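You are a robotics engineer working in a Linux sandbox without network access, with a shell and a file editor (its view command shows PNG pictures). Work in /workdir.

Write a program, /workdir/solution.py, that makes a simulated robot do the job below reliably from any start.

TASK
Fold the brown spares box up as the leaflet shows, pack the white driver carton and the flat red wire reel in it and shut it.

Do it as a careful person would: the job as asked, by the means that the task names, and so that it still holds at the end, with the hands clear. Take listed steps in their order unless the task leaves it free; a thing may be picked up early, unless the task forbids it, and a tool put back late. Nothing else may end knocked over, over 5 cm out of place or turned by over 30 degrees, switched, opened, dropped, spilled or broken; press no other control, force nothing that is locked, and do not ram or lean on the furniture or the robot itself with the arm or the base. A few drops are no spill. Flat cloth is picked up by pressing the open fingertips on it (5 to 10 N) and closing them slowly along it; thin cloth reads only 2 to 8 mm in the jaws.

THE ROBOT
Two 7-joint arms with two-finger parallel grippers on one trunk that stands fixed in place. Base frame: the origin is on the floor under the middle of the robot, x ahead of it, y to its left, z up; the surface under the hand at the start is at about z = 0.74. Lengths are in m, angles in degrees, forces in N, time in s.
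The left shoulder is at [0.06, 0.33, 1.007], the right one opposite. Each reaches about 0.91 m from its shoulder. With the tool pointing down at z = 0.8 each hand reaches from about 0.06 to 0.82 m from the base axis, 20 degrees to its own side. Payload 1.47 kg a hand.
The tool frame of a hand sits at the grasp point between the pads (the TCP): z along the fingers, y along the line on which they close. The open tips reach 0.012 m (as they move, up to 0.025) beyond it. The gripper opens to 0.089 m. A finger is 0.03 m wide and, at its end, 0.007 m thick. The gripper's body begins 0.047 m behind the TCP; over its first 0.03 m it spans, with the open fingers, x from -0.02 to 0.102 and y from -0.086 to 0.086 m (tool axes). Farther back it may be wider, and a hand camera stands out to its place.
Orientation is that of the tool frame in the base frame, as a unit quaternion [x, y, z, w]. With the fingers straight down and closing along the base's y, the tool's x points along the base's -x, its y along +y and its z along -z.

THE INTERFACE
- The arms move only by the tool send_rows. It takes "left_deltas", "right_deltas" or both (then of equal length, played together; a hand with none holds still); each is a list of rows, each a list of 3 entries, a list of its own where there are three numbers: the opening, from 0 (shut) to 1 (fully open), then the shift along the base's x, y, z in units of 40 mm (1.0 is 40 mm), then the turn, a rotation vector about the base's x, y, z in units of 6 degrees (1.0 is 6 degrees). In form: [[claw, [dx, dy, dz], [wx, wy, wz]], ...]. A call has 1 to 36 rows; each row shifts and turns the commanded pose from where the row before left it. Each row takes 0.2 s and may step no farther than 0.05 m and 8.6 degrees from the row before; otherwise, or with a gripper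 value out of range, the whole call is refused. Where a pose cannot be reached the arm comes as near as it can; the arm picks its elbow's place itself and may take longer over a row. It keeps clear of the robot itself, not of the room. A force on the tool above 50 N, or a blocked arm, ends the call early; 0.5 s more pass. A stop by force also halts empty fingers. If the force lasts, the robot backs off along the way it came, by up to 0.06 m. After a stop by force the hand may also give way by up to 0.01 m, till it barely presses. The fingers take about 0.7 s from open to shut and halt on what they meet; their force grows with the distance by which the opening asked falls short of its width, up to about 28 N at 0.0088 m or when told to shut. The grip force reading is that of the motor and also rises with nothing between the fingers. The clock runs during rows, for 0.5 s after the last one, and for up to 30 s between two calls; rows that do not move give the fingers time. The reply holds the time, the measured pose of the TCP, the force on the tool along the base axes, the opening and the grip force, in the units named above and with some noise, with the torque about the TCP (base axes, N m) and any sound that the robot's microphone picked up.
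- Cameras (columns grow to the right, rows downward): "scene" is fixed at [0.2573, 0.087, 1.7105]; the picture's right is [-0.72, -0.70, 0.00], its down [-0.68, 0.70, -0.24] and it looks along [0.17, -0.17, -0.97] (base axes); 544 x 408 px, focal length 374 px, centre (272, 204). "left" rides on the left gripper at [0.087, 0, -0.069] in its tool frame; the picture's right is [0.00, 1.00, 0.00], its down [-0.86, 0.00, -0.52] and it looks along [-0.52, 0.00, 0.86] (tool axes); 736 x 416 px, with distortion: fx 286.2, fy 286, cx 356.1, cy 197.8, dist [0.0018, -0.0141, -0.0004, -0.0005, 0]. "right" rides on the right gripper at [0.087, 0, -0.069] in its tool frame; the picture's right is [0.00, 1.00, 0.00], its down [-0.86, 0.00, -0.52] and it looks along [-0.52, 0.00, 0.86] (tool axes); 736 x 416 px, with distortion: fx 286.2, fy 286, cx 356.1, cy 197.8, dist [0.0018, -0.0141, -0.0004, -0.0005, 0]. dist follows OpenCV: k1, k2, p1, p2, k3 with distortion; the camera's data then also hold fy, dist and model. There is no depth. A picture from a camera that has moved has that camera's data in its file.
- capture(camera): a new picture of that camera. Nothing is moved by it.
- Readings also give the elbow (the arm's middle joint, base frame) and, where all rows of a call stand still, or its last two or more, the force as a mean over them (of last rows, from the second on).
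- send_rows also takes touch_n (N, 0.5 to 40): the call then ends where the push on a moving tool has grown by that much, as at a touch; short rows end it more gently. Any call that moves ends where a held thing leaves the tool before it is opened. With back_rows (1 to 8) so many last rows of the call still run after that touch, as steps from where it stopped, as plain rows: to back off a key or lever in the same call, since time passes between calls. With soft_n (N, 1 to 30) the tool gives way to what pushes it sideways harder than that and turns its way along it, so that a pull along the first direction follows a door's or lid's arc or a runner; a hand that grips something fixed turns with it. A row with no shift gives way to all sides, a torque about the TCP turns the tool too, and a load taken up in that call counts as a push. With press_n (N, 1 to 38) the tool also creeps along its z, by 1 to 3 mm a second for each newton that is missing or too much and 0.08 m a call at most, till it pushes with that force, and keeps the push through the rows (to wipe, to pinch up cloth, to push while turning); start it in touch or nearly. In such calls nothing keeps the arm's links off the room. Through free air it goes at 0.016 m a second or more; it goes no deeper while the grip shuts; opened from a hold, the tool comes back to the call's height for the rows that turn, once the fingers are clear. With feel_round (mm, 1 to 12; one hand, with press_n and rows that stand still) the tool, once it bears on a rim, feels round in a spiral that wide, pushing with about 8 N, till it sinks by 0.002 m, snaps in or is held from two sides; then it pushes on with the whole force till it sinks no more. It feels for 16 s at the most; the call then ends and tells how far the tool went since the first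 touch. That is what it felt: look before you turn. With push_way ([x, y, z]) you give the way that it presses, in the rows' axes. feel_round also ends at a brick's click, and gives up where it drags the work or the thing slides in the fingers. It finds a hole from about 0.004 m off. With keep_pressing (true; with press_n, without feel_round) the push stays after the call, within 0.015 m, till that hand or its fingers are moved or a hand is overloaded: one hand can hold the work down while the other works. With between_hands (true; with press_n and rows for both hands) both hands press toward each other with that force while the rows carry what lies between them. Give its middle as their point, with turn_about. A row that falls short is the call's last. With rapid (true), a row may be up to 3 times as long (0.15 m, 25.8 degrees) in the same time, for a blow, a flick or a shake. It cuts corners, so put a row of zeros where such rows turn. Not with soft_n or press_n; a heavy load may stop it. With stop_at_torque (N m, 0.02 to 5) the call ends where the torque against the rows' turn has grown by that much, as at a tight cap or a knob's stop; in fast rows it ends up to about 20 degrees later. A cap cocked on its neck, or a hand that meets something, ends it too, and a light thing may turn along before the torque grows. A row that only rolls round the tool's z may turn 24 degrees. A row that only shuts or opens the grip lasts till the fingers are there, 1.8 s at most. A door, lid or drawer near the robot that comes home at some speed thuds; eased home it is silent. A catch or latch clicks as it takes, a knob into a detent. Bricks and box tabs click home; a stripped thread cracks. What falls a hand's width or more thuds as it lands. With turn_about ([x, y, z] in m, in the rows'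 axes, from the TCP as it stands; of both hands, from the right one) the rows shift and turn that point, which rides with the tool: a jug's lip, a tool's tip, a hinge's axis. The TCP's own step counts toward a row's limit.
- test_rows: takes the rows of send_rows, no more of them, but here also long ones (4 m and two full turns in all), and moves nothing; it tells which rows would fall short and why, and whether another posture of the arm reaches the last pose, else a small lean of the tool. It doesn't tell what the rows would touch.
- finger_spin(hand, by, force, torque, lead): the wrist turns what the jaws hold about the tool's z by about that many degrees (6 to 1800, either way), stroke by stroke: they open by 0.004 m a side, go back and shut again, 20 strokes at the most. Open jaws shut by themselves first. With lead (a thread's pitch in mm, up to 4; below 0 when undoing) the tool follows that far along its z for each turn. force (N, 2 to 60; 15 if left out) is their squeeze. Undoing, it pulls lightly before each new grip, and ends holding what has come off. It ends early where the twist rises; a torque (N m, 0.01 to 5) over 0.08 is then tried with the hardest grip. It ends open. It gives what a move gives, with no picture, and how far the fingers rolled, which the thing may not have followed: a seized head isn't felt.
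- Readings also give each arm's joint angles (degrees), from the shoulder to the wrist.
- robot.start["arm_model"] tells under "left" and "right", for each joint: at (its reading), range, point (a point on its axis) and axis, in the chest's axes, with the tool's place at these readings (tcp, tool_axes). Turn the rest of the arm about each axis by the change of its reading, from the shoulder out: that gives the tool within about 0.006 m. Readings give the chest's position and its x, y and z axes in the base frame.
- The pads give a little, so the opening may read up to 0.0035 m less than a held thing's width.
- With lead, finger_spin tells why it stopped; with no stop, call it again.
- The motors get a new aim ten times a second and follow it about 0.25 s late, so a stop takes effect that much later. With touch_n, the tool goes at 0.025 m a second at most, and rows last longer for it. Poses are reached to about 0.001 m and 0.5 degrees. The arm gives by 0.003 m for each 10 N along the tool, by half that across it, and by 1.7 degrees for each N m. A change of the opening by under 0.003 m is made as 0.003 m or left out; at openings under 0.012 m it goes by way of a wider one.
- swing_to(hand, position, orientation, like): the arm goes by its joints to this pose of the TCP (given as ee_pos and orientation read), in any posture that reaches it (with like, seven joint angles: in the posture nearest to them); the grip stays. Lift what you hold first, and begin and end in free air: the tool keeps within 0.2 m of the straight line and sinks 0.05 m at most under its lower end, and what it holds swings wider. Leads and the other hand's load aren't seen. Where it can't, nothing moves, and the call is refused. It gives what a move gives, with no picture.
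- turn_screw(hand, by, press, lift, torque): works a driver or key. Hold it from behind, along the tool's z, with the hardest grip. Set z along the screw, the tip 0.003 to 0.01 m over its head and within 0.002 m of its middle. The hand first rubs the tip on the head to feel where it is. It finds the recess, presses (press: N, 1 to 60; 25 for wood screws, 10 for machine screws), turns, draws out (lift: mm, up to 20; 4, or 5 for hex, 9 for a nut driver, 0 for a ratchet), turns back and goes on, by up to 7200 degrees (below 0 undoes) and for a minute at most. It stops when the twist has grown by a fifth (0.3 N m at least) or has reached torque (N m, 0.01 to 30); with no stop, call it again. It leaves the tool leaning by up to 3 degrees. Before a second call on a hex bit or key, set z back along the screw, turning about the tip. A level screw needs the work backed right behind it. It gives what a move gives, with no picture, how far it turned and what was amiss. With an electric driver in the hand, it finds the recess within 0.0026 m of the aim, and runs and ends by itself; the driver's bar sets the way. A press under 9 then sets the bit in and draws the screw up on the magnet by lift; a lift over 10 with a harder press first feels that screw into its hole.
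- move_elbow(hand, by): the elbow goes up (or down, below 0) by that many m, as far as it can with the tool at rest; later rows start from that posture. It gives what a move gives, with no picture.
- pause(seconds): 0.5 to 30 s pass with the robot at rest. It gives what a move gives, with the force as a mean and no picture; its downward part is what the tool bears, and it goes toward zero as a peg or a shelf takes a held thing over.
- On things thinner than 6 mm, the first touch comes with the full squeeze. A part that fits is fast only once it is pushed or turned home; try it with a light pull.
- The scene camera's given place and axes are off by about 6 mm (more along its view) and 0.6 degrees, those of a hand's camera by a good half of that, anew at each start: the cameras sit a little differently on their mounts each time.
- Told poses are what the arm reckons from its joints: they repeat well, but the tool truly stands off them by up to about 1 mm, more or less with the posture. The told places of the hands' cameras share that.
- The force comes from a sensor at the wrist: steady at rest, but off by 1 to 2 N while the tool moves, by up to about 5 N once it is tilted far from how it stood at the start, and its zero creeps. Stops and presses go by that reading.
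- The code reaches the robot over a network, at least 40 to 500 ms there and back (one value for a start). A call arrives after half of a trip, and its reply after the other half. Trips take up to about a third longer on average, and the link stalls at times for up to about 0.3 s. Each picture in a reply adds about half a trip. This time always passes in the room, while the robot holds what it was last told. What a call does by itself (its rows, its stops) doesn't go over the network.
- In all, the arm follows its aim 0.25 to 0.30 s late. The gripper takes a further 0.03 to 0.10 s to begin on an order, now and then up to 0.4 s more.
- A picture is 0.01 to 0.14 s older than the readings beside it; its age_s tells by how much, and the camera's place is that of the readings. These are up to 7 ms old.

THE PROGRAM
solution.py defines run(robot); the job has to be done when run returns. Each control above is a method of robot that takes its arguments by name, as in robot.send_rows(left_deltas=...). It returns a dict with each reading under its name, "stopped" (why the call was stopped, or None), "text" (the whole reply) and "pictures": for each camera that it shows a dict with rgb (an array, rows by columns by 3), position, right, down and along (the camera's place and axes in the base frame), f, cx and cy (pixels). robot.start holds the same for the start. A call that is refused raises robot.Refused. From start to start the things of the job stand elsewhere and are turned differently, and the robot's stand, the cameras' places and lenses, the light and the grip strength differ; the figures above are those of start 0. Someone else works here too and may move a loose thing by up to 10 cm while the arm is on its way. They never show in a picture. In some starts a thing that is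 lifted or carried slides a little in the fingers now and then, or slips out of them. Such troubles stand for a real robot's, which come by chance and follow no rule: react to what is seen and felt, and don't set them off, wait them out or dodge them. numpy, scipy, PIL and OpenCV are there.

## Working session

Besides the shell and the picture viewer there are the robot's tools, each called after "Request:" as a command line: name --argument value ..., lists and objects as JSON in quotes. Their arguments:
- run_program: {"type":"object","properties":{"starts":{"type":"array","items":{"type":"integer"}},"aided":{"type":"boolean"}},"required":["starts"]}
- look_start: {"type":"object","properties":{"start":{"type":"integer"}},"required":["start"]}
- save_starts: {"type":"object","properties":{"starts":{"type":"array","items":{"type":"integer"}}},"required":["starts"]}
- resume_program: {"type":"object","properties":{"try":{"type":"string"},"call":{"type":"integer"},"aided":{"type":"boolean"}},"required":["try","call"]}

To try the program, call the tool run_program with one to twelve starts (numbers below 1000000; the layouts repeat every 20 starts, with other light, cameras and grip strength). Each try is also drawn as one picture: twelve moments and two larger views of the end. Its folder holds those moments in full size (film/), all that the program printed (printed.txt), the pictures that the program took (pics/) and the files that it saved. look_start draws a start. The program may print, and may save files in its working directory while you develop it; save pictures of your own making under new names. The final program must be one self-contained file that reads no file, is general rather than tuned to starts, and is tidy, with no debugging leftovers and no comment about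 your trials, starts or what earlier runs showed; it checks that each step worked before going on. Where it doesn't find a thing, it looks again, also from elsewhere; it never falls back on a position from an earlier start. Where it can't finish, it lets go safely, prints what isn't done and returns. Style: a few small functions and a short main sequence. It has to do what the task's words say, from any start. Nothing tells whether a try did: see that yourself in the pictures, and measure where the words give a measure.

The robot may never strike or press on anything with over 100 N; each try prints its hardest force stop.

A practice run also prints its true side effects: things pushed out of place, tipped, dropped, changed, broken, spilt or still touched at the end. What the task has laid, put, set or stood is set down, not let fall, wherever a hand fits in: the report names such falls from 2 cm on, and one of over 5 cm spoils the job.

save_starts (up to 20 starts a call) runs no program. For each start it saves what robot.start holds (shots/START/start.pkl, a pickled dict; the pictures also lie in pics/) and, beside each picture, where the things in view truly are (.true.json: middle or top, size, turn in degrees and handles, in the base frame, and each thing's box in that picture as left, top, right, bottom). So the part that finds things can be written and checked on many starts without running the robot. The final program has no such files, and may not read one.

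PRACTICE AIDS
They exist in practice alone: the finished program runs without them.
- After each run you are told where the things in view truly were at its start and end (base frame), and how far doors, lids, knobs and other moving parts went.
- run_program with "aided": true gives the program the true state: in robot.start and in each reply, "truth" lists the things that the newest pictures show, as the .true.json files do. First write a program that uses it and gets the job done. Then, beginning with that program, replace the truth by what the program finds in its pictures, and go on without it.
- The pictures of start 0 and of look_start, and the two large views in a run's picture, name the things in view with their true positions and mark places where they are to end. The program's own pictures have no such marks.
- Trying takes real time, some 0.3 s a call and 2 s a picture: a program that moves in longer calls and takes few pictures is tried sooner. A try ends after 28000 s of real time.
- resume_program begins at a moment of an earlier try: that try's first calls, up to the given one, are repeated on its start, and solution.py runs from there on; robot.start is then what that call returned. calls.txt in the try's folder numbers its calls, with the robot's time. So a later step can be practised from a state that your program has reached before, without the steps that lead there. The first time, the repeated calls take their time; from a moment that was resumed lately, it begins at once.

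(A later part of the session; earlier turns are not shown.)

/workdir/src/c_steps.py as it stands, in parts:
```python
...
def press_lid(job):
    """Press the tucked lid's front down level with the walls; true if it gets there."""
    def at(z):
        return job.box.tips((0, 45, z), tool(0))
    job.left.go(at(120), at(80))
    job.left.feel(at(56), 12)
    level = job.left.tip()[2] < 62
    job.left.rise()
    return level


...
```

```bash
cd /workdir && ./lg l . 40; ./lg 063_start2 . 2000 | awk '/#STEP 14/{f=1} f' | cut -c1-130 | sed -n '8,40p'
```

```text
== runs/067_start2
#STEP 0 exp 590
591 press_lid<exp l [-0.2 45.5 79.8] F[0. 0.1 0.1] g0.0
592 feel<press_lid l [ 0.3 45.5 56.3] F[-0.5 0.6 2.1] g0.0
593 rise<press_lid l [ 0.2 46.4 71.5] F[-0.2 0.1 0. ] g0.0
594 rise<press_lid l [ 0.6 44.7 109.4] F[-0.1 0.2 0.1] g0.0
True
595 exp<attempt l [-19.9 0.9 220.8] F[ 0.2 -0. 0.1] g0.0
596 exp<attempt TRUE bw=88 fw=90 iw=91.5 fw=88 l=93 fl=87 nw=88 ns=89 wt=87.8 box(441,97,0.0)
597 exp<attempt
598 exp<attempt TRUE bw=88 fw=90 iw=91.5 fw=88 l=93 fl=87 nw=88 ns=89 wt=87.8 box(441,97,0.0)
The box is folded, packed and shut.
* fit_box (441.0,94.0,0.1) 1206 bw=30
* fit_angle floor 0.0
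* fit_box (441.0,94.0,0.1) 1206 bw=30
564 tuck_lid<shut_lid l [ 0.1 113.2 27.2] F[-0.2 0.3 -0.4] g30.4
565 tuck_lid<shut_lid l [ 0.2 90.4 27.8] F[-0.1 0.2 -0.1] g30.4
566 raise_lid<tuck_lid r [ -0.3 -350.8 8.8] F[-0.5 -0.3 0.5] g0.0
567 raise_lid<tuck_lid r [ 0.4 -100.6 174.5] F[-0.6 -0.9 0.4] g0.0
568 raise_lid<tuck_lid r [ 0.4 -82.7 176. ] F[-0.7 -0.8 0.3] g0.0
569 tuck_lid<shut_lid r [ -0.1 -72.6 166.4] F[-0.3 -0.6 0.6] g59.9
570 tuck_lid<shut_lid r [ -0.1 -71.9 145.3] F[-0.1 -1.2 1.2] g59.9
571 tuck_lid<shut_lid r [ -0.3 -82. 117.4] F[-0.5 -1.3 1. ] g59.9
572 tuck_lid<shut_lid r [ 0.2 -86.3 93.2] F[-0.5 -1.6 2.2] g59.9
573 tuck_lid<shut_lid r [ 0. -71.4 86.9] F[-0. -2.1 1.5] g59.9
574 tuck_lid<shut_lid r [ 0.3 -63.7 80.4] F[-1.4 -2.5 2.2] g59.9
575 tuck_lid<shut_lid r [ 0.6 -56.7 72.1] F[-0.3 -2.2 1.8] g59.9
576 tuck_lid<shut_lid r [ 0.5 -52. 65.2] F[-0.8 -4. 3.5] g60.5
577 tuck_lid<shut_lid l [ -0.3 129.8 89.4] F[0. 0.2 0.1] g30.4
578 tuck_lid<shut_lid l [ 0.3 77.8 63.1] F[-0.1 1.9 -0.6] g30.4
579 tuck_lid<shut_lid r [ 1.2 -50.2 52.3] F[-1.3 -2.6 8.5] g61.2
580 tuck_lid<shut_lid l [ 0.4 110.8 76.3] F[-0.3 0.2 0.1] g30.4 STOP the held thing left the tool; the commanded
581 tuck_lid<shut_lid l [ -0.7 164.2 137.4] F[-0.1 0.2 0.1] g30.4
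582 tuck_lid<shut_lid r [ 1.7 -50.5 40.9] F[-0.6 -0.5 3.6] g60.8
583 tuck_lid<shut_lid r [ 1. -66. 64.7] F[-0.5 -0.2 0.4] g59.9
584 rise<stand_by r [ 1.2 -65.9 79.7] F[-0.5 -0.2 0.4] g59.9
585 rise<stand_by r [ 1. -66. 119.9] F[-0.6 -0.4 0.5] g59.9
586 stand_by<shut_lid r [ -12.1 -424.2 230.6] F[0.4 0.3 0.3] g59.9
587 tuck_elbow<stand_by r [ -11.9 -423.9 230.7] F[ 0.4 -0. 0.3] g59.9 q[ 17 -20 -15 132 -5 67 5] E-360
588 shut_lid<attempt l [-20.1 -0.2 220.4] F[-0.1 0.1 0.1] g0.0
589 shot<shut_lid l [-20.2 -0.1 220.1] F[0. 0.2 0. ] g0.0
590 shot<shut_lid TRUE bw=88 fw=90 iw=91.5 fw=88 l=90 fl=89 nw=88 ns=89 wt=87.8 box(441,97,0.0) carton(408,101,-180.0) e reel(485,
* fit_box (441.3,99.7,0.3) 673 bw=85 l=94
* fit_box (441.3,99.6,0.3) 679 bw=85 l=94
* fit_box (441.3,99.8,0.3) 507 bw=54 l=41
```

```bash
cd /workdir && sed -i 's/job.left.feel(at(56), 12)/job.left.feel(at(57), 12)/' src/c_steps.py && ls dev tmp/*.png pics film last 2>/dev/null | head -40; grep -il leaflet dev/* 2>/dev/null | head; ls runs | head -8 | tr '\n' ' '; ls runs/001*/pics | head -20
```

```text
film
last
tmp/a.png
tmp/b.png
tmp/m.png
tmp/m0.png
tmp/m1.png
tmp/r20.png
tmp/r22.png
tmp/r25.png

dev:
e1.py
e10.py
e11.py
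e12.py
e13.py
e14.py
e15.py
e16.py
e17.py
e18.py
e19.py
e2.py
e20.py
e21.py
e3.py
e4.py
e5.py
e6.py
e7.py
e8.py
e9.py
lib.py
p.py

pics:
002_start0 003_start0 004_start0 005_start0 006_start0 007_start0 008_start0 009_start0 ls: cannot access 'runs/001*/pics': No such file or directory
```

```bash
cd /workdir && ls runs/002_start0/pics runs/003_start0/pics | tr '\n' ' '; python3 - <<'E'
import cv2,glob
fs=sorted(glob.glob('/workdir/runs/002_start0/pics/*.png'))[3:]
ims=[cv2.resize(cv2.imread(f),(736,416)) for f in fs[:4]]
import numpy as np
while len(ims)%2: ims.append(0*ims[0])
cv2.imwrite('/workdir/tmp/m.png',np.vstack([np.hstack(ims[i:i+2]) for i in range(0,len(ims),2)]))
E
```

```text
runs/002_start0/pics: 000_left.json 000_left.png 000_right.json 000_right.png 000_scene.json 000_scene.png 003_right.json 003_right.png 006_right.json 006_right.png 008_right.json 008_right.png 011_right.json 011_right.png 013_right.json 013_right.png 016_right.json 016_right.png 020_right.json 020_right.png 022_right.json 022_right.png 025_right.json 025_right.png  runs/003_start0/pics: 000_left.json 000_left.png 000_right.json 000_right.png 000_scene.json 000_scene.png 004_left.json 004_left.png 006_left.json 006_left.png 010_left.json 010_left.png 013_left.json 013_left.png 017_left.json 017_left.png 019_left.json 019_left.png 022_left.json 022_left.png 024_left.json 024_left.png 
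```

View /workdir/tmp/m.png

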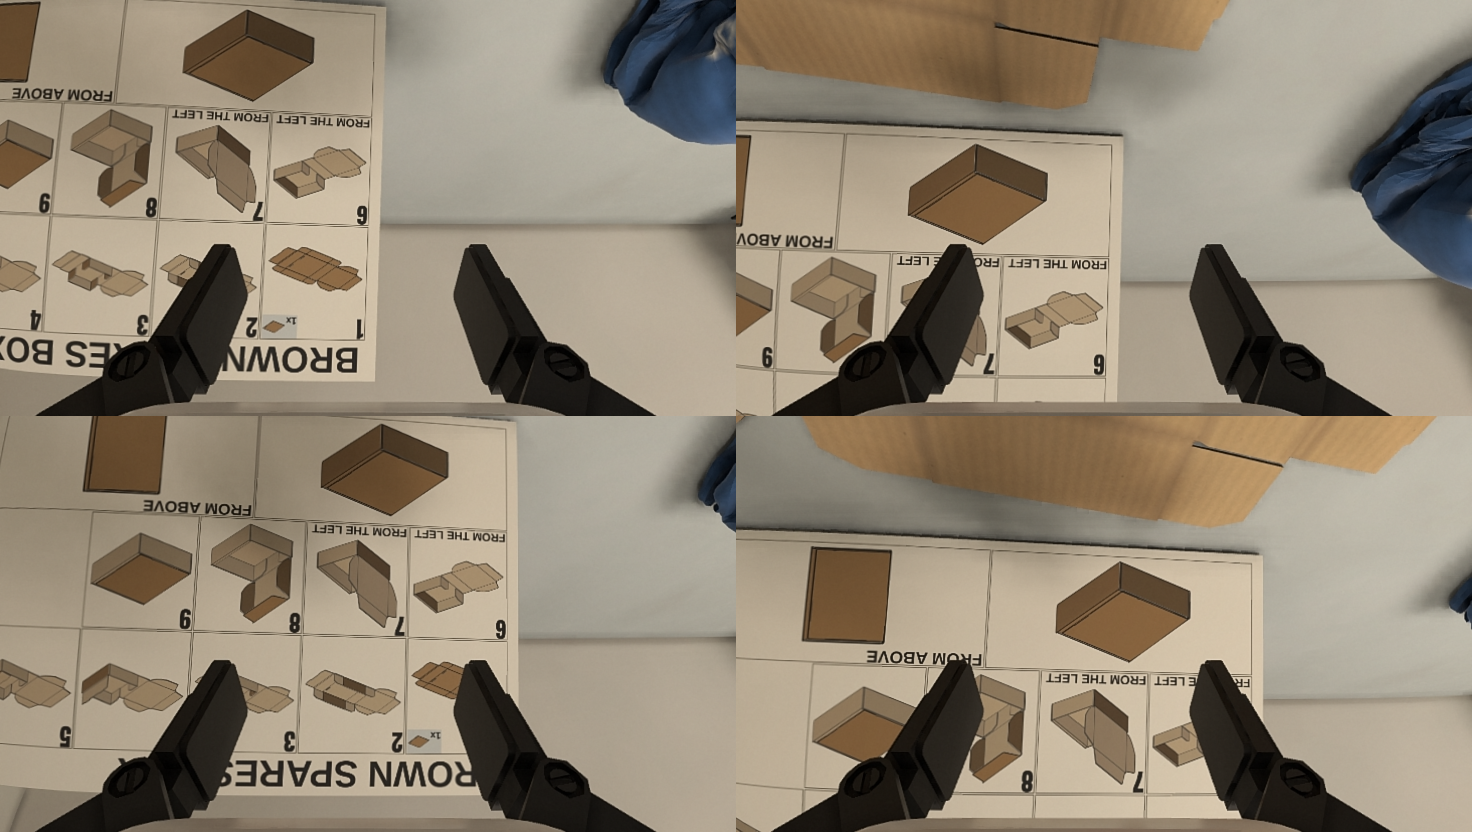

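```bash
cd /workdir && ls && wc -l src/* && cat bd && cat src/a_base.py
```

```text
__pycache__
bd
dev
ex
film
fitk.py
geo.py
kin.py
last
lg
lp
mk
mont
pics
rect.py
runs
shots
sm
solution.py
src
start0
tmp
  214 src/a_base.py
  272 src/b_see.py
  637 src/c_steps.py
   79 src/dbg.py
 1202 total
#!/usr/bin/env python3
"""bd [last] | bd RUN first [last] | bd final"""
import sys,glob,json,py_compile
a=sys.argv[1:]; src=''.join(open(f'/workdir/src/{f}.py').read() for f in ('a_base','b_see','c_steps')); cfg={}
if a!=['final']:
    if len(a)==1: cfg['last']=int(a[0])
    if len(a)>=2:
        d=(glob.glob(f'/workdir/runs/{a[0]}') or sorted(glob.glob(f'/workdir/runs/{a[0]}*')))[-1]
        l=[l for l in open(d+'/printed.txt') if l.startswith(f'#STEP {a[1]} ')][0].split(' ',4)
        cfg={'first':int(a[1]),'call':int(l[3]),'state':json.loads(l[4])}
        if len(a)>2: cfg['last']=int(a[2])
        print(d.split('/')[-1],'call',cfg['call'])
    src+=f'\n_CFG = {cfg!r}\n'+open('/workdir/src/dbg.py').read()
open('/workdir/solution.py','w').write(src); py_compile.compile('/workdir/solution.py',doraise=True)
"""Fold the spares box, pack the driver carton and the wire reel in it, and shut it.

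Lengths are in mm, angles in degrees, forces in N; heights count from the table.
In the box's own frame the origin is the middle of its floor, x runs from the near side
to the far side and y from the lid to the front wall.
"""
from collections import namedtuple

import cv2
import numpy as np
from scipy.ndimage import map_coordinates
from scipy.optimize import minimize
from scipy.spatial.transform import Rotation

TABLE_Z = 740
OPEN = 88.7
UP = np.array([0, 0, 1.0])

Pose = namedtuple('Pose', 'tcp axes gap')


class Trouble(Exception):
    """A step did not work."""


# ---------------------------------------------------------------- geometry

def vec(*parts):
    return np.array(parts, float)


def sin(angle):
    return np.sin(np.radians(angle))


def cos(angle):
    return np.cos(np.radians(angle))


def wrap(angle, period=360):
    return (angle + period / 2) % period - period / 2


def rotation(vector):
    return Rotation.from_rotvec(vector, degrees=True)


def tool(heading, lean=0, side=90):
    """Fingers down, the camera towards `heading`, the wrist leaning towards `side`."""
    upright = rotation(heading * UP) * rotation([180, 0, 0])
    return rotation(lean * vec(-sin(side), cos(side), 0)) * upright


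def tip_reach(gap):
    """How far the fingertips stand out beyond the TCP."""
    return np.sqrt(55 ** 2 - (gap / 2 - 9) ** 2) - 30


class Place(namedtuple('Place', 'x y yaw')):
    """A frame on the table."""

    def way(self, direction):
        return rotation(self.yaw * UP).apply(direction)

    def point(self, local):
        return self.way(local) + [self.x, self.y, 0]

    def local(self, point):
        return rotation(-self.yaw * UP).apply(point - vec(self.x, self.y, 0))

    def child(self, x, y, yaw=0):
        return Place(*self.point([x, y, 0])[:2], self.yaw + yaw)

    def distance(self, other):
        return np.hypot(self.x - other.x, self.y - other.y)

    def tips(self, point, axes, gap=0, corner=(0, 0)):
        """The pose that has the fingertips' middle, or a `corner` off it, at this point."""
        axes = rotation(self.yaw * UP) * axes
        return Pose(self.point(point) - axes.apply([*corner, tip_reach(gap)]), axes, gap)


BASE = Place(0, 0, 0)


# ---------------------------------------------------------------- hands

class Hand:
    def __init__(self, job, side):
        self.job, self.side = job, side
        self.sign = 1 if side == 'left' else -1
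        self.gap = min(self.opening(), OPEN)
        self.mount = np.zeros(6)
        self.commanded, self.pressing = None, False

    def read(self, name):
        return np.array(self.job.reply[f'{self.side}_{name}'], float)

    def opening(self):
        return 1000 * float(self.read('opening'))

    def pose(self):
        tcp = 1000 * self.read('ee_pos') - TABLE_Z * UP
        return Pose(tcp, Rotation.from_quat(self.read('orientation')), self.gap)

    def tip(self, corner=(0, 0)):
        tcp, axes, _ = self.pose()
        return tcp + axes.apply([*corner, tip_reach(self.opening())])

    def loaded(self):
        return np.linalg.norm(self.read('ft_force')) > 2

    def aim(self, shift=(0, 0, 0), gap=None):
        """The commanded pose, from which the arm gives way under load, plus a shift."""
        tcp, axes, _ = self.commanded or self.pose()
        if self.loaded() and not self.commanded:
            tcp = tcp - axes.apply(axes.inv().apply(self.read('ft_force')) * [0.15, 0.15, 0.33])
        return Pose(tcp + shift, axes, self.gap if gap is None else gap)

    def path(self, poses, step, turn):
        path = [self.aim()]
        for goal in poses:
            start = path[-1]
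            shift = goal.tcp - start.tcp
            swing = (goal.axes * start.axes.inv()).as_rotvec(degrees=True)
            count = 1 + int(max(np.linalg.norm(shift) / step, np.linalg.norm(swing) / turn))
            path += [Pose(start.tcp + k * shift, rotation(k * swing) * start.axes,
                          start.gap + k * (goal.gap - start.gap))
                     for k in np.arange(1, count + 1) / count]
        return path

    def send(self, path, options):
        rows = [[float(np.clip(b.gap / OPEN, 0, 1)), ((b.tcp - a.tcp) / 40).tolist(),
                 ((b.axes * a.axes.inv()).as_rotvec(degrees=True) / 6).tolist()]
                for a, b in zip(path, path[1:])]
        releases = self.loaded() and path[-1].gap > path[0].gap
        reply = self.job.call('send_rows', **{self.side + '_deltas': rows}, **options)
        stop, self.gap = reply['stopped'] or '', path[-1].gap
        self.pressing = 'keep_pressing' in options and not stop
        known = not stop and 'press_n' not in options
        self.commanded = path[-1] if known and (releases or self.loaded()) else None
        if 'blocked' in stop or 'limit' in stop and 'touch_n' not in options:
            raise Trouble(f'the {self.side} arm ran into something')
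        if not stop and 'out of reach' in reply['text']:
            if np.linalg.norm(self.pose().tcp - path[-1].tcp) > 12:
                raise Trouble(f'the {self.side} arm cannot reach its place')
        return stop

    def go(self, *poses, step=30, turn=8, still=0, **options):
        """Move through the poses; returns why the move ended early, or ''."""
        path = self.path(poses, step, turn)
        path += path[-1:] * still
        while len(path) > 1:
            stop = self.send(path[:37], options)
            if 'held thing left' in stop:
                here = self.pose().tcp
                reached = np.argmin([np.linalg.norm(pose.tcp - here) for pose in path[1:37]])
                path = self.path(path[1 + reached:], step, turn)
            elif stop:
                return stop
            else:
                path = path[36:]
        return ''

    def shape(self, *poses, **options):
        """Move through the poses, settling at each."""
        for pose in poses:
            self.go(pose, **options)

    def feel(self, pose, force=4, step=1.2):
        """Creep to the pose; true if something is touched on the way."""
        return 'force' in self.go(pose, step=step, touch_n=force)

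    def lower(self, pose):
        """Creep to a pose that should be free."""
        if self.feel(pose, 10, step=3):
            raise Trouble(f'the {self.side} hand met something on its way down')

    def push(self, force, way, *poses, **options):
        self.go(*poses or [self.aim()], press_n=force, push_way=list(map(float, way)), **options)

    def grip(self, gap):
        self.go(self.aim(gap=gap), still=4)
        return self.opening()

    def rise(self, height=110):
        tcp, axes, gap = self.pose()
        lift = max(height - self.tip()[2], 0)
        self.shape(*(Pose(tcp + z * UP, axes, gap) for z in sorted({min(lift, 15), lift})))

    def swing(self, pose):
        """Go by the joints, into the posture with the elbow up."""
        wrist = pose.tcp - 250 * pose.axes.apply(UP)
        ahead, inward = wrist[0] - 60, 330 - self.sign * wrist[1]
        bearing, reach = np.degrees(np.arctan2(inward, ahead)), np.hypot(ahead, inward)
        x, y, _ = pose.axes.apply([1, 0, 0])
        like = [bearing, np.interp(reach, [200, 700], [-45, 60]), 0,
                np.interp(reach, [200, 700], [165, 40]), 0, 70,
                wrap(bearing + self.sign * np.degrees(np.arctan2(y, x)))]
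        self.commanded = None
        self.job.call('swing_to', hand=self.side, like=list(map(float, like)),
                      position=((pose.tcp + TABLE_Z * UP) / 1000).tolist(),
                      orientation=pose.axes.as_quat().tolist())

    def tuck_elbow(self):
        """Bring the elbow up, away from the wall."""
        if abs(self.read('elbow')[1]) > 0.36:
            self.job.call('move_elbow', hand=self.side, by=0.1)

    def shot(self):
        self.go(self.aim())
        return Shot(self.job.call('capture', camera=self.side)['pictures'][self.side], self.mount)
```

```bash
cd /workdir && cat src/b_see.py
```

```text
# ---------------------------------------------------------------- the blank

def strip(half, y0, y1):
    return [(-half, y0), (half, y0), (half, y1), (-half, y1)]


def blank_panels():
    """Each panel's parent, hinge on the flat blank (heading outward) and outline."""
    tabs = [(x * s, y) for s in (1, -1)
            for x, y in ((88.5, 190.5), (69, 190.5), (66, 193.5), (35, 193.5), (32, 190.5))[::s]]
    panels = {
        'floor': (None, Place(0, -76.5, 90), strip(91.5, -76.5, 76.5)),
        'front wall': ('floor', Place(0, 76.5, 90), strip(93, 76.5, 131.5)),
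        'wall top': ('front wall', Place(0, 131.5, 90), strip(88.5, 131.5, 138.2)),
        'inner wall': ('wall top', Place(0, 138.2, 90), [(-88.5, 138.2), (88.5, 138.2), *tabs]),
        'back wall': (None, Place(0, -76.5, -90), strip(93, -76.5, -131.5)),
        'lid': ('back wall', Place(0, -131.5, -90), strip(87, -131.5, -275)),
        'flap': ('lid', Place(0, -275, -90), [(-82, -275), (82, -275), (70, -321), (-70, -321)])}
    side = vec((91.5, -73), (146.5, -73), (146.5, 73), (91.5, 73))
    ear = vec((94.5, 73), (144.5, 73), (144.5, 113), (134.5, 132.7), (94.5, 132.7))
    wing = vec((87, -138.5), (97, -140), (106, -146.5), (118, -159.5), (126, -171.5),
               (134.5, -190), (134.5, -250), (87, -268))
    for name, s, heading in (('near', -1, 180), ('far', 1, 0)):
        panels[f'{name} side'] = ('floor', Place(91.5 * s, 20, heading), side * (s, 1))
        panels[f'{name} wing'] = ('lid', Place(87 * s, -210, heading), wing * (s, 1))
        for end, t in (('front', 1), ('back', -1)):
            panels[f'{name} {end} ear'] = (f'{name} side', Place(0, 73 * t, 90 * t), ear * (s, t))
    return panels


PANELS = blank_panels()


def outlines(place, angles):
    """Points all round each panel of a box at this place, with its creases at these angles."""
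    rings = []
    for name, (_, _, corners) in PANELS.items():
        closed = vec(*corners, corners[0])
        along = np.linspace(0, len(corners), 121)
        ring = np.c_[(*(np.interp(along, range(len(closed)), c) for c in closed.T), 0 * along)]
        while name:
            parent, hinge, _ = PANELS[name]
            if name in angles:
                pivot = hinge.point([0, 0, 0])
                ring = rotation(hinge.way([0, -angles[name], 0])).apply(ring - pivot) + pivot
            name = parent
        rings.append(ring + 2 * UP)
    return place.point(np.vstack(rings)).reshape(len(rings), -1, 3)


# ---------------------------------------------------------------- seeing

MAP_CORNER = vec(100, -750)
MAP_SIZE = (750, 1450)
CARD_TINT = 0.48


def blur(image, sigma):
    return cv2.GaussianBlur(image, (0, 0), sigma)


def cells(points):
    """Column and row of table points in a map."""
    return np.round(points[..., :2] - MAP_CORNER).astype(np.int32)


class Shot:
    """A hand camera's picture, with its colours taken relative to the table's."""

    def __init__(self, picture, mount):
        self.picture, self.mount, self.slopes = picture, mount, {}
        logs = np.log(blur(np.float32(picture['rgb']), 0.7) + 4)
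        self.light = logs[..., 1]
        red, yellow = logs[..., 0] - self.light, self.light - logs[..., 2]
        lit = self.light > 4.2
        counts = [np.mean(abs((red + yellow)[lit] - t) < 0.05) for t in np.arange(-0.5, 1, 0.02)]
        pairs = np.multiply(counts[:50], np.add(counts[24:74], 0.01))
        table = lit & (abs(red + yellow + 0.5 - 0.02 * np.argmax(pairs)) < 0.05)
        self.red, self.yellow = red - np.median(red[table]), yellow - np.median(yellow[table])
        self.card = np.clip((self.red + self.yellow) / CARD_TINT * 1.5 - 0.25, 0, 1)
        self.card *= (abs(self.red - 0.7 * self.yellow) < 0.25) & (self.light > 3.5)

    def pixels(self, points):
        camera = self.picture
        axes = rotation(self.mount[3:]).as_matrix() @ [camera[k] for k in ('right', 'down', 'along')]
        seen = (points + TABLE_Z * UP - 1000 * np.array(camera['position'])) @ axes.T + self.mount[:3]
        x, y = (np.clip(seen[..., k] / np.maximum(seen[..., 2], 1), -1.7, 1.7) for k in (0, 1))
        k1, k2, p1, p2, k3 = camera.get('dist', np.zeros(5))
        r = x * x + y * y
        gain = 1 + r * (k1 + r * (k2 + r * k3))
        x, y = (x * gain + 2 * p1 * x * y + p2 * (r + 2 * x * x),
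                y * gain + 2 * p2 * x * y + p1 * (r + 2 * y * y))
        return (camera['f'] * x + camera['cx'] - 0.5,
                camera.get('fy', camera['f']) * y + camera['cy'] - 0.5)

    def maps(self, height, *layers):
        """Layers of the picture laid out on the level at this height, one cell to a mm."""
        x, y = np.meshgrid(*(np.arange(n) + c for n, c in zip(MAP_SIZE, MAP_CORNER)))
        columns, rows = np.float32(self.pixels(np.stack([x, y, 0 * x + height], -1)))
        return [cv2.remap(np.float32(layer), columns, rows, cv2.INTER_LINEAR) for layer in layers]

    def segments(self, rings):
        """The outlines in the picture: their pieces' middles and outward normals."""
        x, y = self.pixels(rings)
        dx, dy = np.diff(x), np.diff(y)
        x, y = x[:, :-1] + dx / 2, y[:, :-1] + dy / 2
        sense = np.sign((x * dy - y * dx).sum(1, keepdims=True))
        return np.array([y, x]), sense * np.array([-dx, dy])

    def rim(self, rings):
        """Which pieces of the outlines have no other panel just outside them."""
        covered = np.zeros(self.card.shape, np.uint8)
        for ring in np.stack(self.pixels(rings), -1):
            cv2.fillPoly(covered, [np.int32(16 * ring)], 1, shift=4)
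        middles, normals = self.segments(rings)
        outside = middles + 2.5 * normals / (np.hypot(*normals) + 1e-9)
        return map_coordinates(covered, outside, order=0) == 0

    def match(self, rings, rim, sigma=1.5):
        """How many pixels of the rim lie on a border between card and background."""
        if sigma not in self.slopes:
            self.slopes[sigma] = np.gradient(blur(self.card, sigma) * sigma * -2.5)
        middles, normals = (part[:, rim] for part in self.segments(rings))
        return sum(map_coordinates(slope, middles, order=1, output=float) @ normal
                   for slope, normal in zip(self.slopes[sigma], normals))


def climb(score, count):
    """The nearest top of a score, from zero, first on blurred and then on sharp pictures."""
    best = np.zeros(count)
    for sigma in (8, 3, 1.5):
        best = minimize(lambda x: -score(x, sigma) / 100, best, method='L-BFGS-B',
                        bounds=[(x - 3 * sigma, x + 3 * sigma) for x in best],
                        options={'eps': 0.02, 'ftol': 1e-5}).x
    return best


def fit_box(shots, guess, angles, loose=()):
    """The box's place and its loose panels' angles, found from a guess, and how well they match."""
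    loose = [name for name in loose if angles.get(name)]
    rims = [shot.rim(outlines(guess, angles)) for shot in shots]

    def moved(x):
        leans = {name: angles[name] + lean for name, lean in zip(loose, x[3:])}
        return guess.child(x[0], x[1], x[2] / 3), {**angles, **leans}

    def score(x, sigma=1.5):
        rings = outlines(*moved(x))
        return sum(shot.match(rings, rim, sigma) for shot, rim in zip(shots, rims)) - 0.05 * x[3:] @ x[3:]
    best = climb(score, 3 + len(loose))
    return *moved(best), score(best)


def fit_angle(shot, place, angles, name):
    """A crease's angle; where the picture does not tell, the expected one."""
    def score(angle):
        rings = outlines(place, {**angles, name: angle})
        return shot.match(rings, shot.rim(rings)) - 0.15 * abs(angle - angles[name])
    return max(np.arange(-6, 125, 1.5), key=score)


def fit_mount(shots, place):
    """Correct a camera's seat on the hand so that its views of the flat blank agree."""
    mount, rims = shots[0].mount, [shot.rim(outlines(place, {})) for shot in shots]

    def score(x, sigma):
        mount[:] = x[3:] * [1, 1, 2, 0.1, 0.1, 0.1]
        rings = outlines(place.child(x[0], x[1], x[2] / 3), {})
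        return sum(shot.match(rings, rim, sigma) for shot, rim in zip(shots, rims)) - 0.3 * x[3:] @ x[3:]
    best = climb(score, 9)
    score(best, 1.5)
    return place.child(best[0], best[1], best[2] / 3)


def footprint(place, margin=0):
    """A map of what the flat blank covers."""
    mask = np.zeros(MAP_SIZE[::-1], np.uint8)
    for ring in cells(outlines(place, {})):
        cv2.fillPoly(mask, [ring], 1)
        cv2.polylines(mask, [ring], True, 1, 2 * margin + 1)
    return mask


def disc(place, radius):
    """A map of the table within this radius of a place."""
    rows, columns = np.ogrid[:MAP_SIZE[1], :MAP_SIZE[0]]
    column, row = cells(vec(*place))
    return np.hypot(columns - column, rows - row) < radius


def find_box(shots, angles):
    """The place of the box, folded to these angles, searched over the whole table; or None."""
    card = np.max([shot.maps(3, shot.card)[0] for shot in shots], 0)
    card = np.pad(blur(card, 2)[::5, ::5], 68) - np.float32(0.5)
    found = []
    for yaw in range(-180, 180, 5):
        shape = np.zeros((137, 137), np.float32)
        for ring in outlines(Place(340, 340, yaw), angles):
            cv2.fillPoly(shape, [np.int32(ring[:, :2] / 5 + 0.5)], 1)
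        _, top, _, cell = cv2.minMaxLoc(cv2.matchTemplate(card, shape, cv2.TM_CCORR))
        found.append((2 * top / shape.sum(), Place(*MAP_CORNER + 5 * vec(*cell), yaw)))
    fits = [fit_box(shots, place, angles) for share, place in sorted(found)[-3:] if share > 0.5]
    return max(fits, key=lambda fit: fit[2])[0] if fits else None


def patches(mask, least, most):
    """Outlines of the mask's patches with an area in this range, largest first."""
    mask = cv2.morphologyEx(np.uint8(mask), cv2.MORPH_CLOSE, np.ones((3, 3)))
    found = cv2.findContours(mask, cv2.RETR_EXTERNAL, cv2.CHAIN_APPROX_NONE)[0]
    found = [c for c in found if least < cv2.contourArea(cv2.convexHull(c)) < most]
    return sorted(found, key=cv2.contourArea, reverse=True)


def find_reel(shot):
    """The reel's place, by the red disc on its top, or None."""
    red, = shot.maps(17, np.where(shot.light > 2.5, shot.red - shot.yellow, 0))
    for patch in patches(red > 0.55, 1100, 3200):
        disc = cv2.fillPoly(np.zeros(red.shape, np.uint8), [patch], 1)
        _, radius, _, cell = cv2.minMaxLoc(cv2.distanceTransform(disc, cv2.DIST_L2, 0))
        if 18 < radius < 28:
            return Place(*MAP_CORNER + cell, 0)
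    return None


def find_carton(shot):
    """The carton's place, by the green stripe along one long edge of its top, or None."""
    green, light = shot.maps(17, np.where(shot.light > 3.5, -shot.red, 0), shot.light)
    for patch in patches(green > 0.2, 800, 1900):
        cell, (length, width), yaw = cv2.minAreaRect(patch)
        if width > length:
            length, width, yaw = width, length, yaw + 90
        if 70 < length < 90 and 10 < width < 22:
            stripe = Place(*MAP_CORNER + cell, wrap(yaw, 180))
            beside = [cells(stripe.point([(x, s * y, 0) for x in range(-36, 37, 2) for y in (11, 14)]))
                      for s in (1, -1)]
            one, other = (np.median(map_coordinates(light, c.T[::-1], order=0)) for c in beside)
            return stripe.child(0, 18.3 if one > other else -18.3)
    return None


def clutter(shots):
    """A map of where no picture shows bare table."""
    bare = []
    for shot in shots:
        rough = np.hypot(*np.gradient(blur(shot.light, 1))) > 0.025
        plain = ~rough & (np.hypot(blur(shot.red, 2), blur(shot.yellow, 2)) < 0.15) & (shot.light > 4)
        bare.append(cv2.erode(shot.maps(0, plain)[0], np.ones((9, 9))))
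    return np.max(bare, 0) < 0.5


def walled(blocked):
    """The map, also blocked behind each obstacle and in front of the table's edge."""
    near, far = cells(vec((300, 0), (500, 0)))[:, 0]
    blocked = cv2.morphologyEx(np.uint8(blocked), cv2.MORPH_CLOSE, np.ones((25, 1)))
    for part in (blocked[:, near::-1], blocked[:, far:]):
        part[:] = np.maximum.accumulate(part, 1)
    return blocked > 0


def best_spot(blocked, shape, room, wish, region):
    """Where in the region the shape's points have this much room, nearest to the wish."""
    outside, inside = (cv2.distanceTransform(np.uint8(m), cv2.DIST_L2, 5) for m in (~blocked, blocked))
    free = outside - inside

    def merit(place):
        column, row = cells(shape + place[:2]).T
        least = map_coordinates(free, [row, column], order=0).min()
        return min(least, room) - 0.05 * place.distance(wish)
    (x0, x1), (y0, y1) = region
    return max((Place(x, y, 0) for x in np.arange(x0, x1, 4) for y in np.arange(y0, y1, 4)), key=merit)
```

```bash
cd /workdir && sed -n 1,330p src/c_steps.py
```

```text
# ---------------------------------------------------------------- the job's state

FINDERS = {'reel': find_reel, 'carton': find_carton}
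ITEM_WIDTH = 52
SHIFT = 80
FELT_EDGE = 192


class Job:
    def __init__(self, robot):
        self.robot, self.reply = robot, robot.start
        self.left, self.right = Hand(self, 'left'), Hand(self, 'right')
        self.box, self.goal, self.angles, self.items = None, None, {}, {}
        self.clicks, self.edges = 0, []

    def call(self, control, **arguments):
        reply = getattr(self.robot, control)(**arguments)
        self.reply = {**self.reply, **reply}
        self.clicks += str(reply.get('heard')).count('click')
        return reply

    def loose(self):
        """The panels whose lean changes by itself."""
        return ('floor', 'back wall') if 'inner wall' in self.angles else ('near side', 'far side')

    def hinge(self, name):
        return self.box.child(*PANELS[name][1])


def stand_by(hand):
    hand.rise(120)
    hand.go(BASE.tips((430, 330 * hand.sign, 230), tool(0), hand.gap))
    hand.tuck_elbow()


def survey(job, shift=0):
    """Pictures of the whole table from both hands."""
    for hand in (job.left, job.right):
        hand.rise(300)
        hand.swing(BASE.tips((440, 180 * hand.sign + shift, 310), tool(0, 30, 180)))
        hand.grip(0)
    return [job.left.shot(), job.right.shot()]


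def search(job, what, find):
    """What `find` makes of the table, looked at from several places if need be."""
    for shift in (0, 120, -80):
        shots = survey(job, shift)
        found = find(shots)
        if found:
            return found, shots
    raise Trouble(f'the {what} is nowhere to be seen')


def search_box(job):
    job.box, shots = search(job, 'box', lambda shots: find_box(shots, job.angles))
    return shots


def find_item(name, shots):
    return next(filter(None, map(FINDERS[name], shots)), None)


def search_item(job, name):
    return search(job, name, lambda shots: find_item(name, shots))[0]


def look(job, hand, name):
    """Find the box again from above; returns the angle of the named crease."""
    hand.rise(170)
    shot = hand.shot()
    place, angles, score = fit_box([shot], job.box, job.angles, job.loose())
    if score < 150:
        raise Trouble('the box is not where it was')
    angles[name] = fit_angle(shot, place, {name: 0, **angles}, name)
    job.box, job.angles, _ = fit_box([shot], place, angles, {name, *job.loose()})
    return job.angles[name]


# ---------------------------------------------------------------- carrying

def sight(job, name, twist):
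    """Hover over an item until it is seen to lie still under the hand; returns the grasp."""
    hand = job.left
    for _ in range(5):
        place, carton = job.items[name], job.items['carton']
        if name == 'reel':
            bearing = np.degrees(np.arctan2(carton.y - place.y, carton.x - place.x))
            place = place._replace(yaw=twist + (bearing if place.distance(carton) < 130 else 0))
        grasp = place._replace(yaw=wrap(place.yaw, 180))
        hand.rise(120)
        hand.go(grasp.tips((0, 0, 130), tool(0), 84))
        seen = FINDERS[name](hand.shot())
        job.items[name] = seen or search_item(job, name)
        if seen and seen.distance(place) < 25:
            turn = wrap(seen.yaw - grasp.yaw, 180) if name == 'carton' else 0
            return seen._replace(yaw=grasp.yaw + turn)
    raise Trouble(f'the {name} could not be sighted')


def carry(job, name, grasp, goal, height):
    """Pick an item up, take it to the goal and set it down; if that fails, bring it back."""
    hand = job.left

    def at(place, z, gap=ITEM_WIDTH - 10):
        return place.tips((0, 0, z), tool(0), ITEM_WIDTH)._replace(gap=gap)

    def held():
        return abs(hand.opening() - ITEM_WIDTH) < 5
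    hand.go(at(grasp, 70, 84))
    if hand.feel(at(grasp, 4, 84), 8, step=3):
        return
    hand.grip(ITEM_WIDTH - 10)
    before = goal.child(0, 150) if height > 40 and goal.distance(grasp) > 180 else grasp
    try:
        for pose in (at(grasp, 26), at(before, 26), at(before, height), at(goal, height)):
            if held():
                hand.go(pose, step=25)
        if held():
            hand.lower(at(goal, 22))
            job.items[name] = goal
    except Trouble:
        hand.rise(height)
        hand.go(at(grasp, height), at(grasp, 26), step=15)
        raise
    finally:
        if held():
            hand.feel(hand.aim(-hand.tip()[2] * UP))
        hand.grip(ITEM_WIDTH + 16)


def put(job, name, goal, height, margin):
    """Bring an item to the goal and see that it lies there."""
    for twist in (0, 0, 0, 45, -45, 90, 0):
        grasp = sight(job, name, twist)
        askew = abs(wrap(grasp.yaw - goal.yaw, 180)) if name == 'carton' else 0
        if max(grasp.distance(goal), askew) < margin:
            return
        carry(job, name, grasp, goal, height)
    raise Trouble(f'the {name} could not be moved')


# ---------------------------------------------------------------- the work place

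def calibrate(job):
    """Find the blank, and true each hand's camera on it from four sides."""
    search_box(job)
    for hand, other, y in ((job.left, job.right, max(job.box.y, -30)), (job.right, job.left, job.box.y - 50)):
        stand_by(other)
        shots = []
        for x, side, heading in ((0, -50, -90), (45, -60, 0), (45, 60, 0), (0, 90, 90)):
            hand.go(BASE.tips((job.box.x + x, y + side, 190), tool(heading)))
            shots.append(hand.shot())
        job.box = fit_mount(shots, find_box(shots, {}) or job.box)


def work_shape():
    """The blank's outline, and the lanes off it that the fingers and cameras use."""
    lanes = [((146, 20), (182, 20)), ((-146, SHIFT - 210), (170, SHIFT - 210)),
             ((0, 190), (0, 226)), ((80, 190), (75, 240))]
    blank = outlines(BASE, {'near side': 90})[:, ::4, :2]
    return np.vstack([*blank, *(np.linspace(*lane, 5) for lane in lanes)])


def clear_place(job):
    """Choose a place where both hands have room round the blank, and set the items aside."""
    for _ in range(4):
        shots = search_box(job)
        for name in FINDERS:
            job.items[name] = find_item(name, shots) or search_item(job, name)
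        blocked = clutter(shots) & ~np.bool_(footprint(job.box, 14))
        blocked &= ~disc(job.items['carton'], 75) & ~disc(job.items['reel'], 55)
        job.goal = goal = job.goal or best_spot(walled(blocked), work_shape(), 10, Place(445, 20, 0),
                                                ((365, 500), (0, 30)))
        in_way = [name for name, place in job.items.items() if place.y < goal.y + 285]
        if not in_way:
            return
        stand_by(job.right)
        for name in in_way:
            other, = (place for key, place in job.items.items() if key != name)
            spot = best_spot(blocked | disc(other, 40), np.zeros((1, 2)), 75,
                             Place(goal.x - 70, goal.y + (420 if name == 'reel' else 300), 0),
                             ((320, 480), (goal.y + 305, 600)))
            put(job, name, spot, 26, 15)
    raise Trouble('the items are still in the way')


# ---------------------------------------------------------------- folding

def hold_down(job, hand, y, lean, force=35):
    """Pin the card to the table at y, and keep pressing while the other hand works."""
    def at(z):
        return job.box.tips((0, y, z), tool(0, lean))
    if hand.pressing:
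        return
    hand.rise()
    hand.go(at(120), at(70))
    hand.lower(at(16))
    if not hand.feel(at(-5)):
        raise Trouble('the box could not be held down')
    hand.go(hand.aim(-0.48 * force * UP), step=2)
    hand.push(force, -UP, still=8, keep_pressing=True)


def pry(hand, hinge, length, heading, force, arc):
    """Lift a flat panel by pressing on its cut edge; true if the edge came along."""
    corner, inward = (-15 * cos(heading), 0), hinge.way([-1, 0, 0])
    sag = inward[0] * UP  # the arm dips as it pushes away from the trunk

    def at(x, z):
        return hinge.tips((x, 0, z), tool(heading), 0, corner)
    hand.go(at(length + 6, 25))
    hand.lower(at(length + 6, 7))
    hand.feel(at(length + 6, -6))
    hand.go(hand.aim(0.7 * UP), hand.aim(0.7 * UP + 14 * inward), step=1, touch_n=5)
    hand.go(hand.aim(-UP), hand.aim(2 * inward - UP))
    hand.push(force, inward, hand.aim(sag), step=0.3, still=5)
    hand.job.edges.append(hand.tip(corner))
    hand.push(force, inward, *(hand.aim(hinge.way([cos(a) - 1, 0, sin(a)]) * length)
                               for a in np.linspace(0, arc, 17)[1:]))
    load = hand.read('ft_force')
    hand.go(at(length + 8, 0.6 * length), step=10)
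    return (hand.read('ft_force') - load) @ inward > 1.5


def bend(hand, hinge, length, heading, top, dwell):
    """Get under a lifted panel and bend it over to the top angle, which sets its crease."""
    def at(x, z):
        return hinge.tips((x, 0, z + 1.5), tool(heading), 0, (-15 * cos(heading), 0))

    def behind(a):
        if a < 90:
            return at((length - 2) * cos(a) + 1.5 * sin(a), max(2, length * sin(a) - 11 - 12 * cos(a)))
        return at((length - 11) * cos(a) + 1.5 * sin(a), (length - 11) * sin(a) - 1.5 * cos(a))
    hand.go(at(length + 7, 15))
    hand.go(at(length + 7, 3), step=4)
    hand.go(*map(behind, np.linspace(20, top, top // 8)), step=8, still=3)
    if dwell:
        hand.push(9, hinge.way([-sin(top), 0, cos(top)]), still=10)
        hand.job.call('pause', seconds=dwell)
    out = 30 if top > 90 else length + 7
    hand.go(*map(behind, range(top - 15, 89, -15)), at(out, length - 11), at(out, 110), step=15)


def fold_panel(job, hand, name, length, top, least, heading=180, force=12, dwell=0, arcs=(50,)):
    """Fold a panel up until it is seen to rest at the least angle or more."""
    for attempt in range(7):
        hand.rise()
        hand.go(job.hinge(name).tips((20 if heading else -30, 0, 170), tool(heading)))
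        angle = look(job, hand, name)
        if angle >= least:
            return
        hinge = job.hinge(name)
        hand.go(hinge.tips((length + 21, 0, 120), tool(heading)))
        if angle > 12 or [pry(hand, hinge, length, heading, force + attempt % 3, a) for a in arcs][-1]:
            bend(hand, hinge, length, heading, top + (4 if angle > least - 15 else 0), dwell)
            job.angles[name] = least + 4
    raise Trouble(f'the {name} does not stay up')


def turn_round(job, y):
    """Roll the right hand by way of the quarter turn that its wrist allows."""
    job.right.go(job.box.tips((0, y, 130), tool(90)))


def straddle(hand, place, z, gap):
    """Come down with the open fingers either side of a standing panel."""
    def at(height):
        return place.tips((0, 0, height), tool(0))._replace(gap=gap)
    hand.go(at(110), at(z + 45))
    hand.lower(at(z))


def pinch(hand, place, z, name):
    hand.shape(place.tips((0, 0, z), tool(0)), step=4, still=4)
    if not 1.5 < hand.opening() < 5:
        raise Trouble(f'the {name} is not in the fingers')


def fold_near_side(job):
    stand_by(job.right)
    hold_down(job, job.left, 62, 30)
    fold_panel(job, job.right, 'near side', 55, 138, 80, force=14, dwell=20)


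def slide_blank(job):
    """Take the blank by its near side and slide it to the work place."""
    hand = job.right
    stand_by(job.left)
    hand.go(job.box.tips((-60, 0, 170), tool(90)))
    look(job, hand, 'near side')
    straddle(hand, job.box.child(-95, 0, 90), 15, 50)
    pinch(hand, job.box.child(-91.5, 0, 90), 15, 'near side')
    drawn_in = job.box._replace(x=min(job.box.x - 15, job.goal.x))
    hand.go(*(place.tips((-91.5, 0, 15), tool(90)) for place in (drawn_in, job.goal)),
            step=12, turn=3, still=2)
    hand.grip(40)
    job.box = job.goal
    hand.rise()
    hand.go(job.box.tips((0, -80, 170), tool(90)))
    look(job, hand, 'near side')
    if job.box.distance(job.goal) > 15:
        raise Trouble('the blank did not come along')


def turn_outward(job):
    """Pin the blank with the left hand and roll the right one round for the far side."""
    if not job.left.pressing:
        turn_round(job, -130)
        job.right.go(job.box.tips((80, -130, 170), tool(180)))
        hold_down(job, job.left, 62, 30)


def fold_far_side(job):
    turn_outward(job)
    fold_panel(job, job.right, 'far side', 55, 138, 80, force=14, dwell=20)


def half_finger(axes, way):
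    """How far the shut fingers stand out from their middle in this direction."""
    x, y, _ = abs(axes.inv().apply(way))
    return max(15 * x + 6 * y, 8 * x + 13 * y)


def fold_ear(job, hand, side, end, heading):
    """Sweep an ear in round its side's end until it nearly lies against the side."""
    s, t = (-1 if side == 'near' else 1), (-1 if end == 'back' else 1)
    name, axes = f'{side} {end} ear', tool(heading, 6 * s, 0)

    def at(a, shift=(0, 0, 0)):
```

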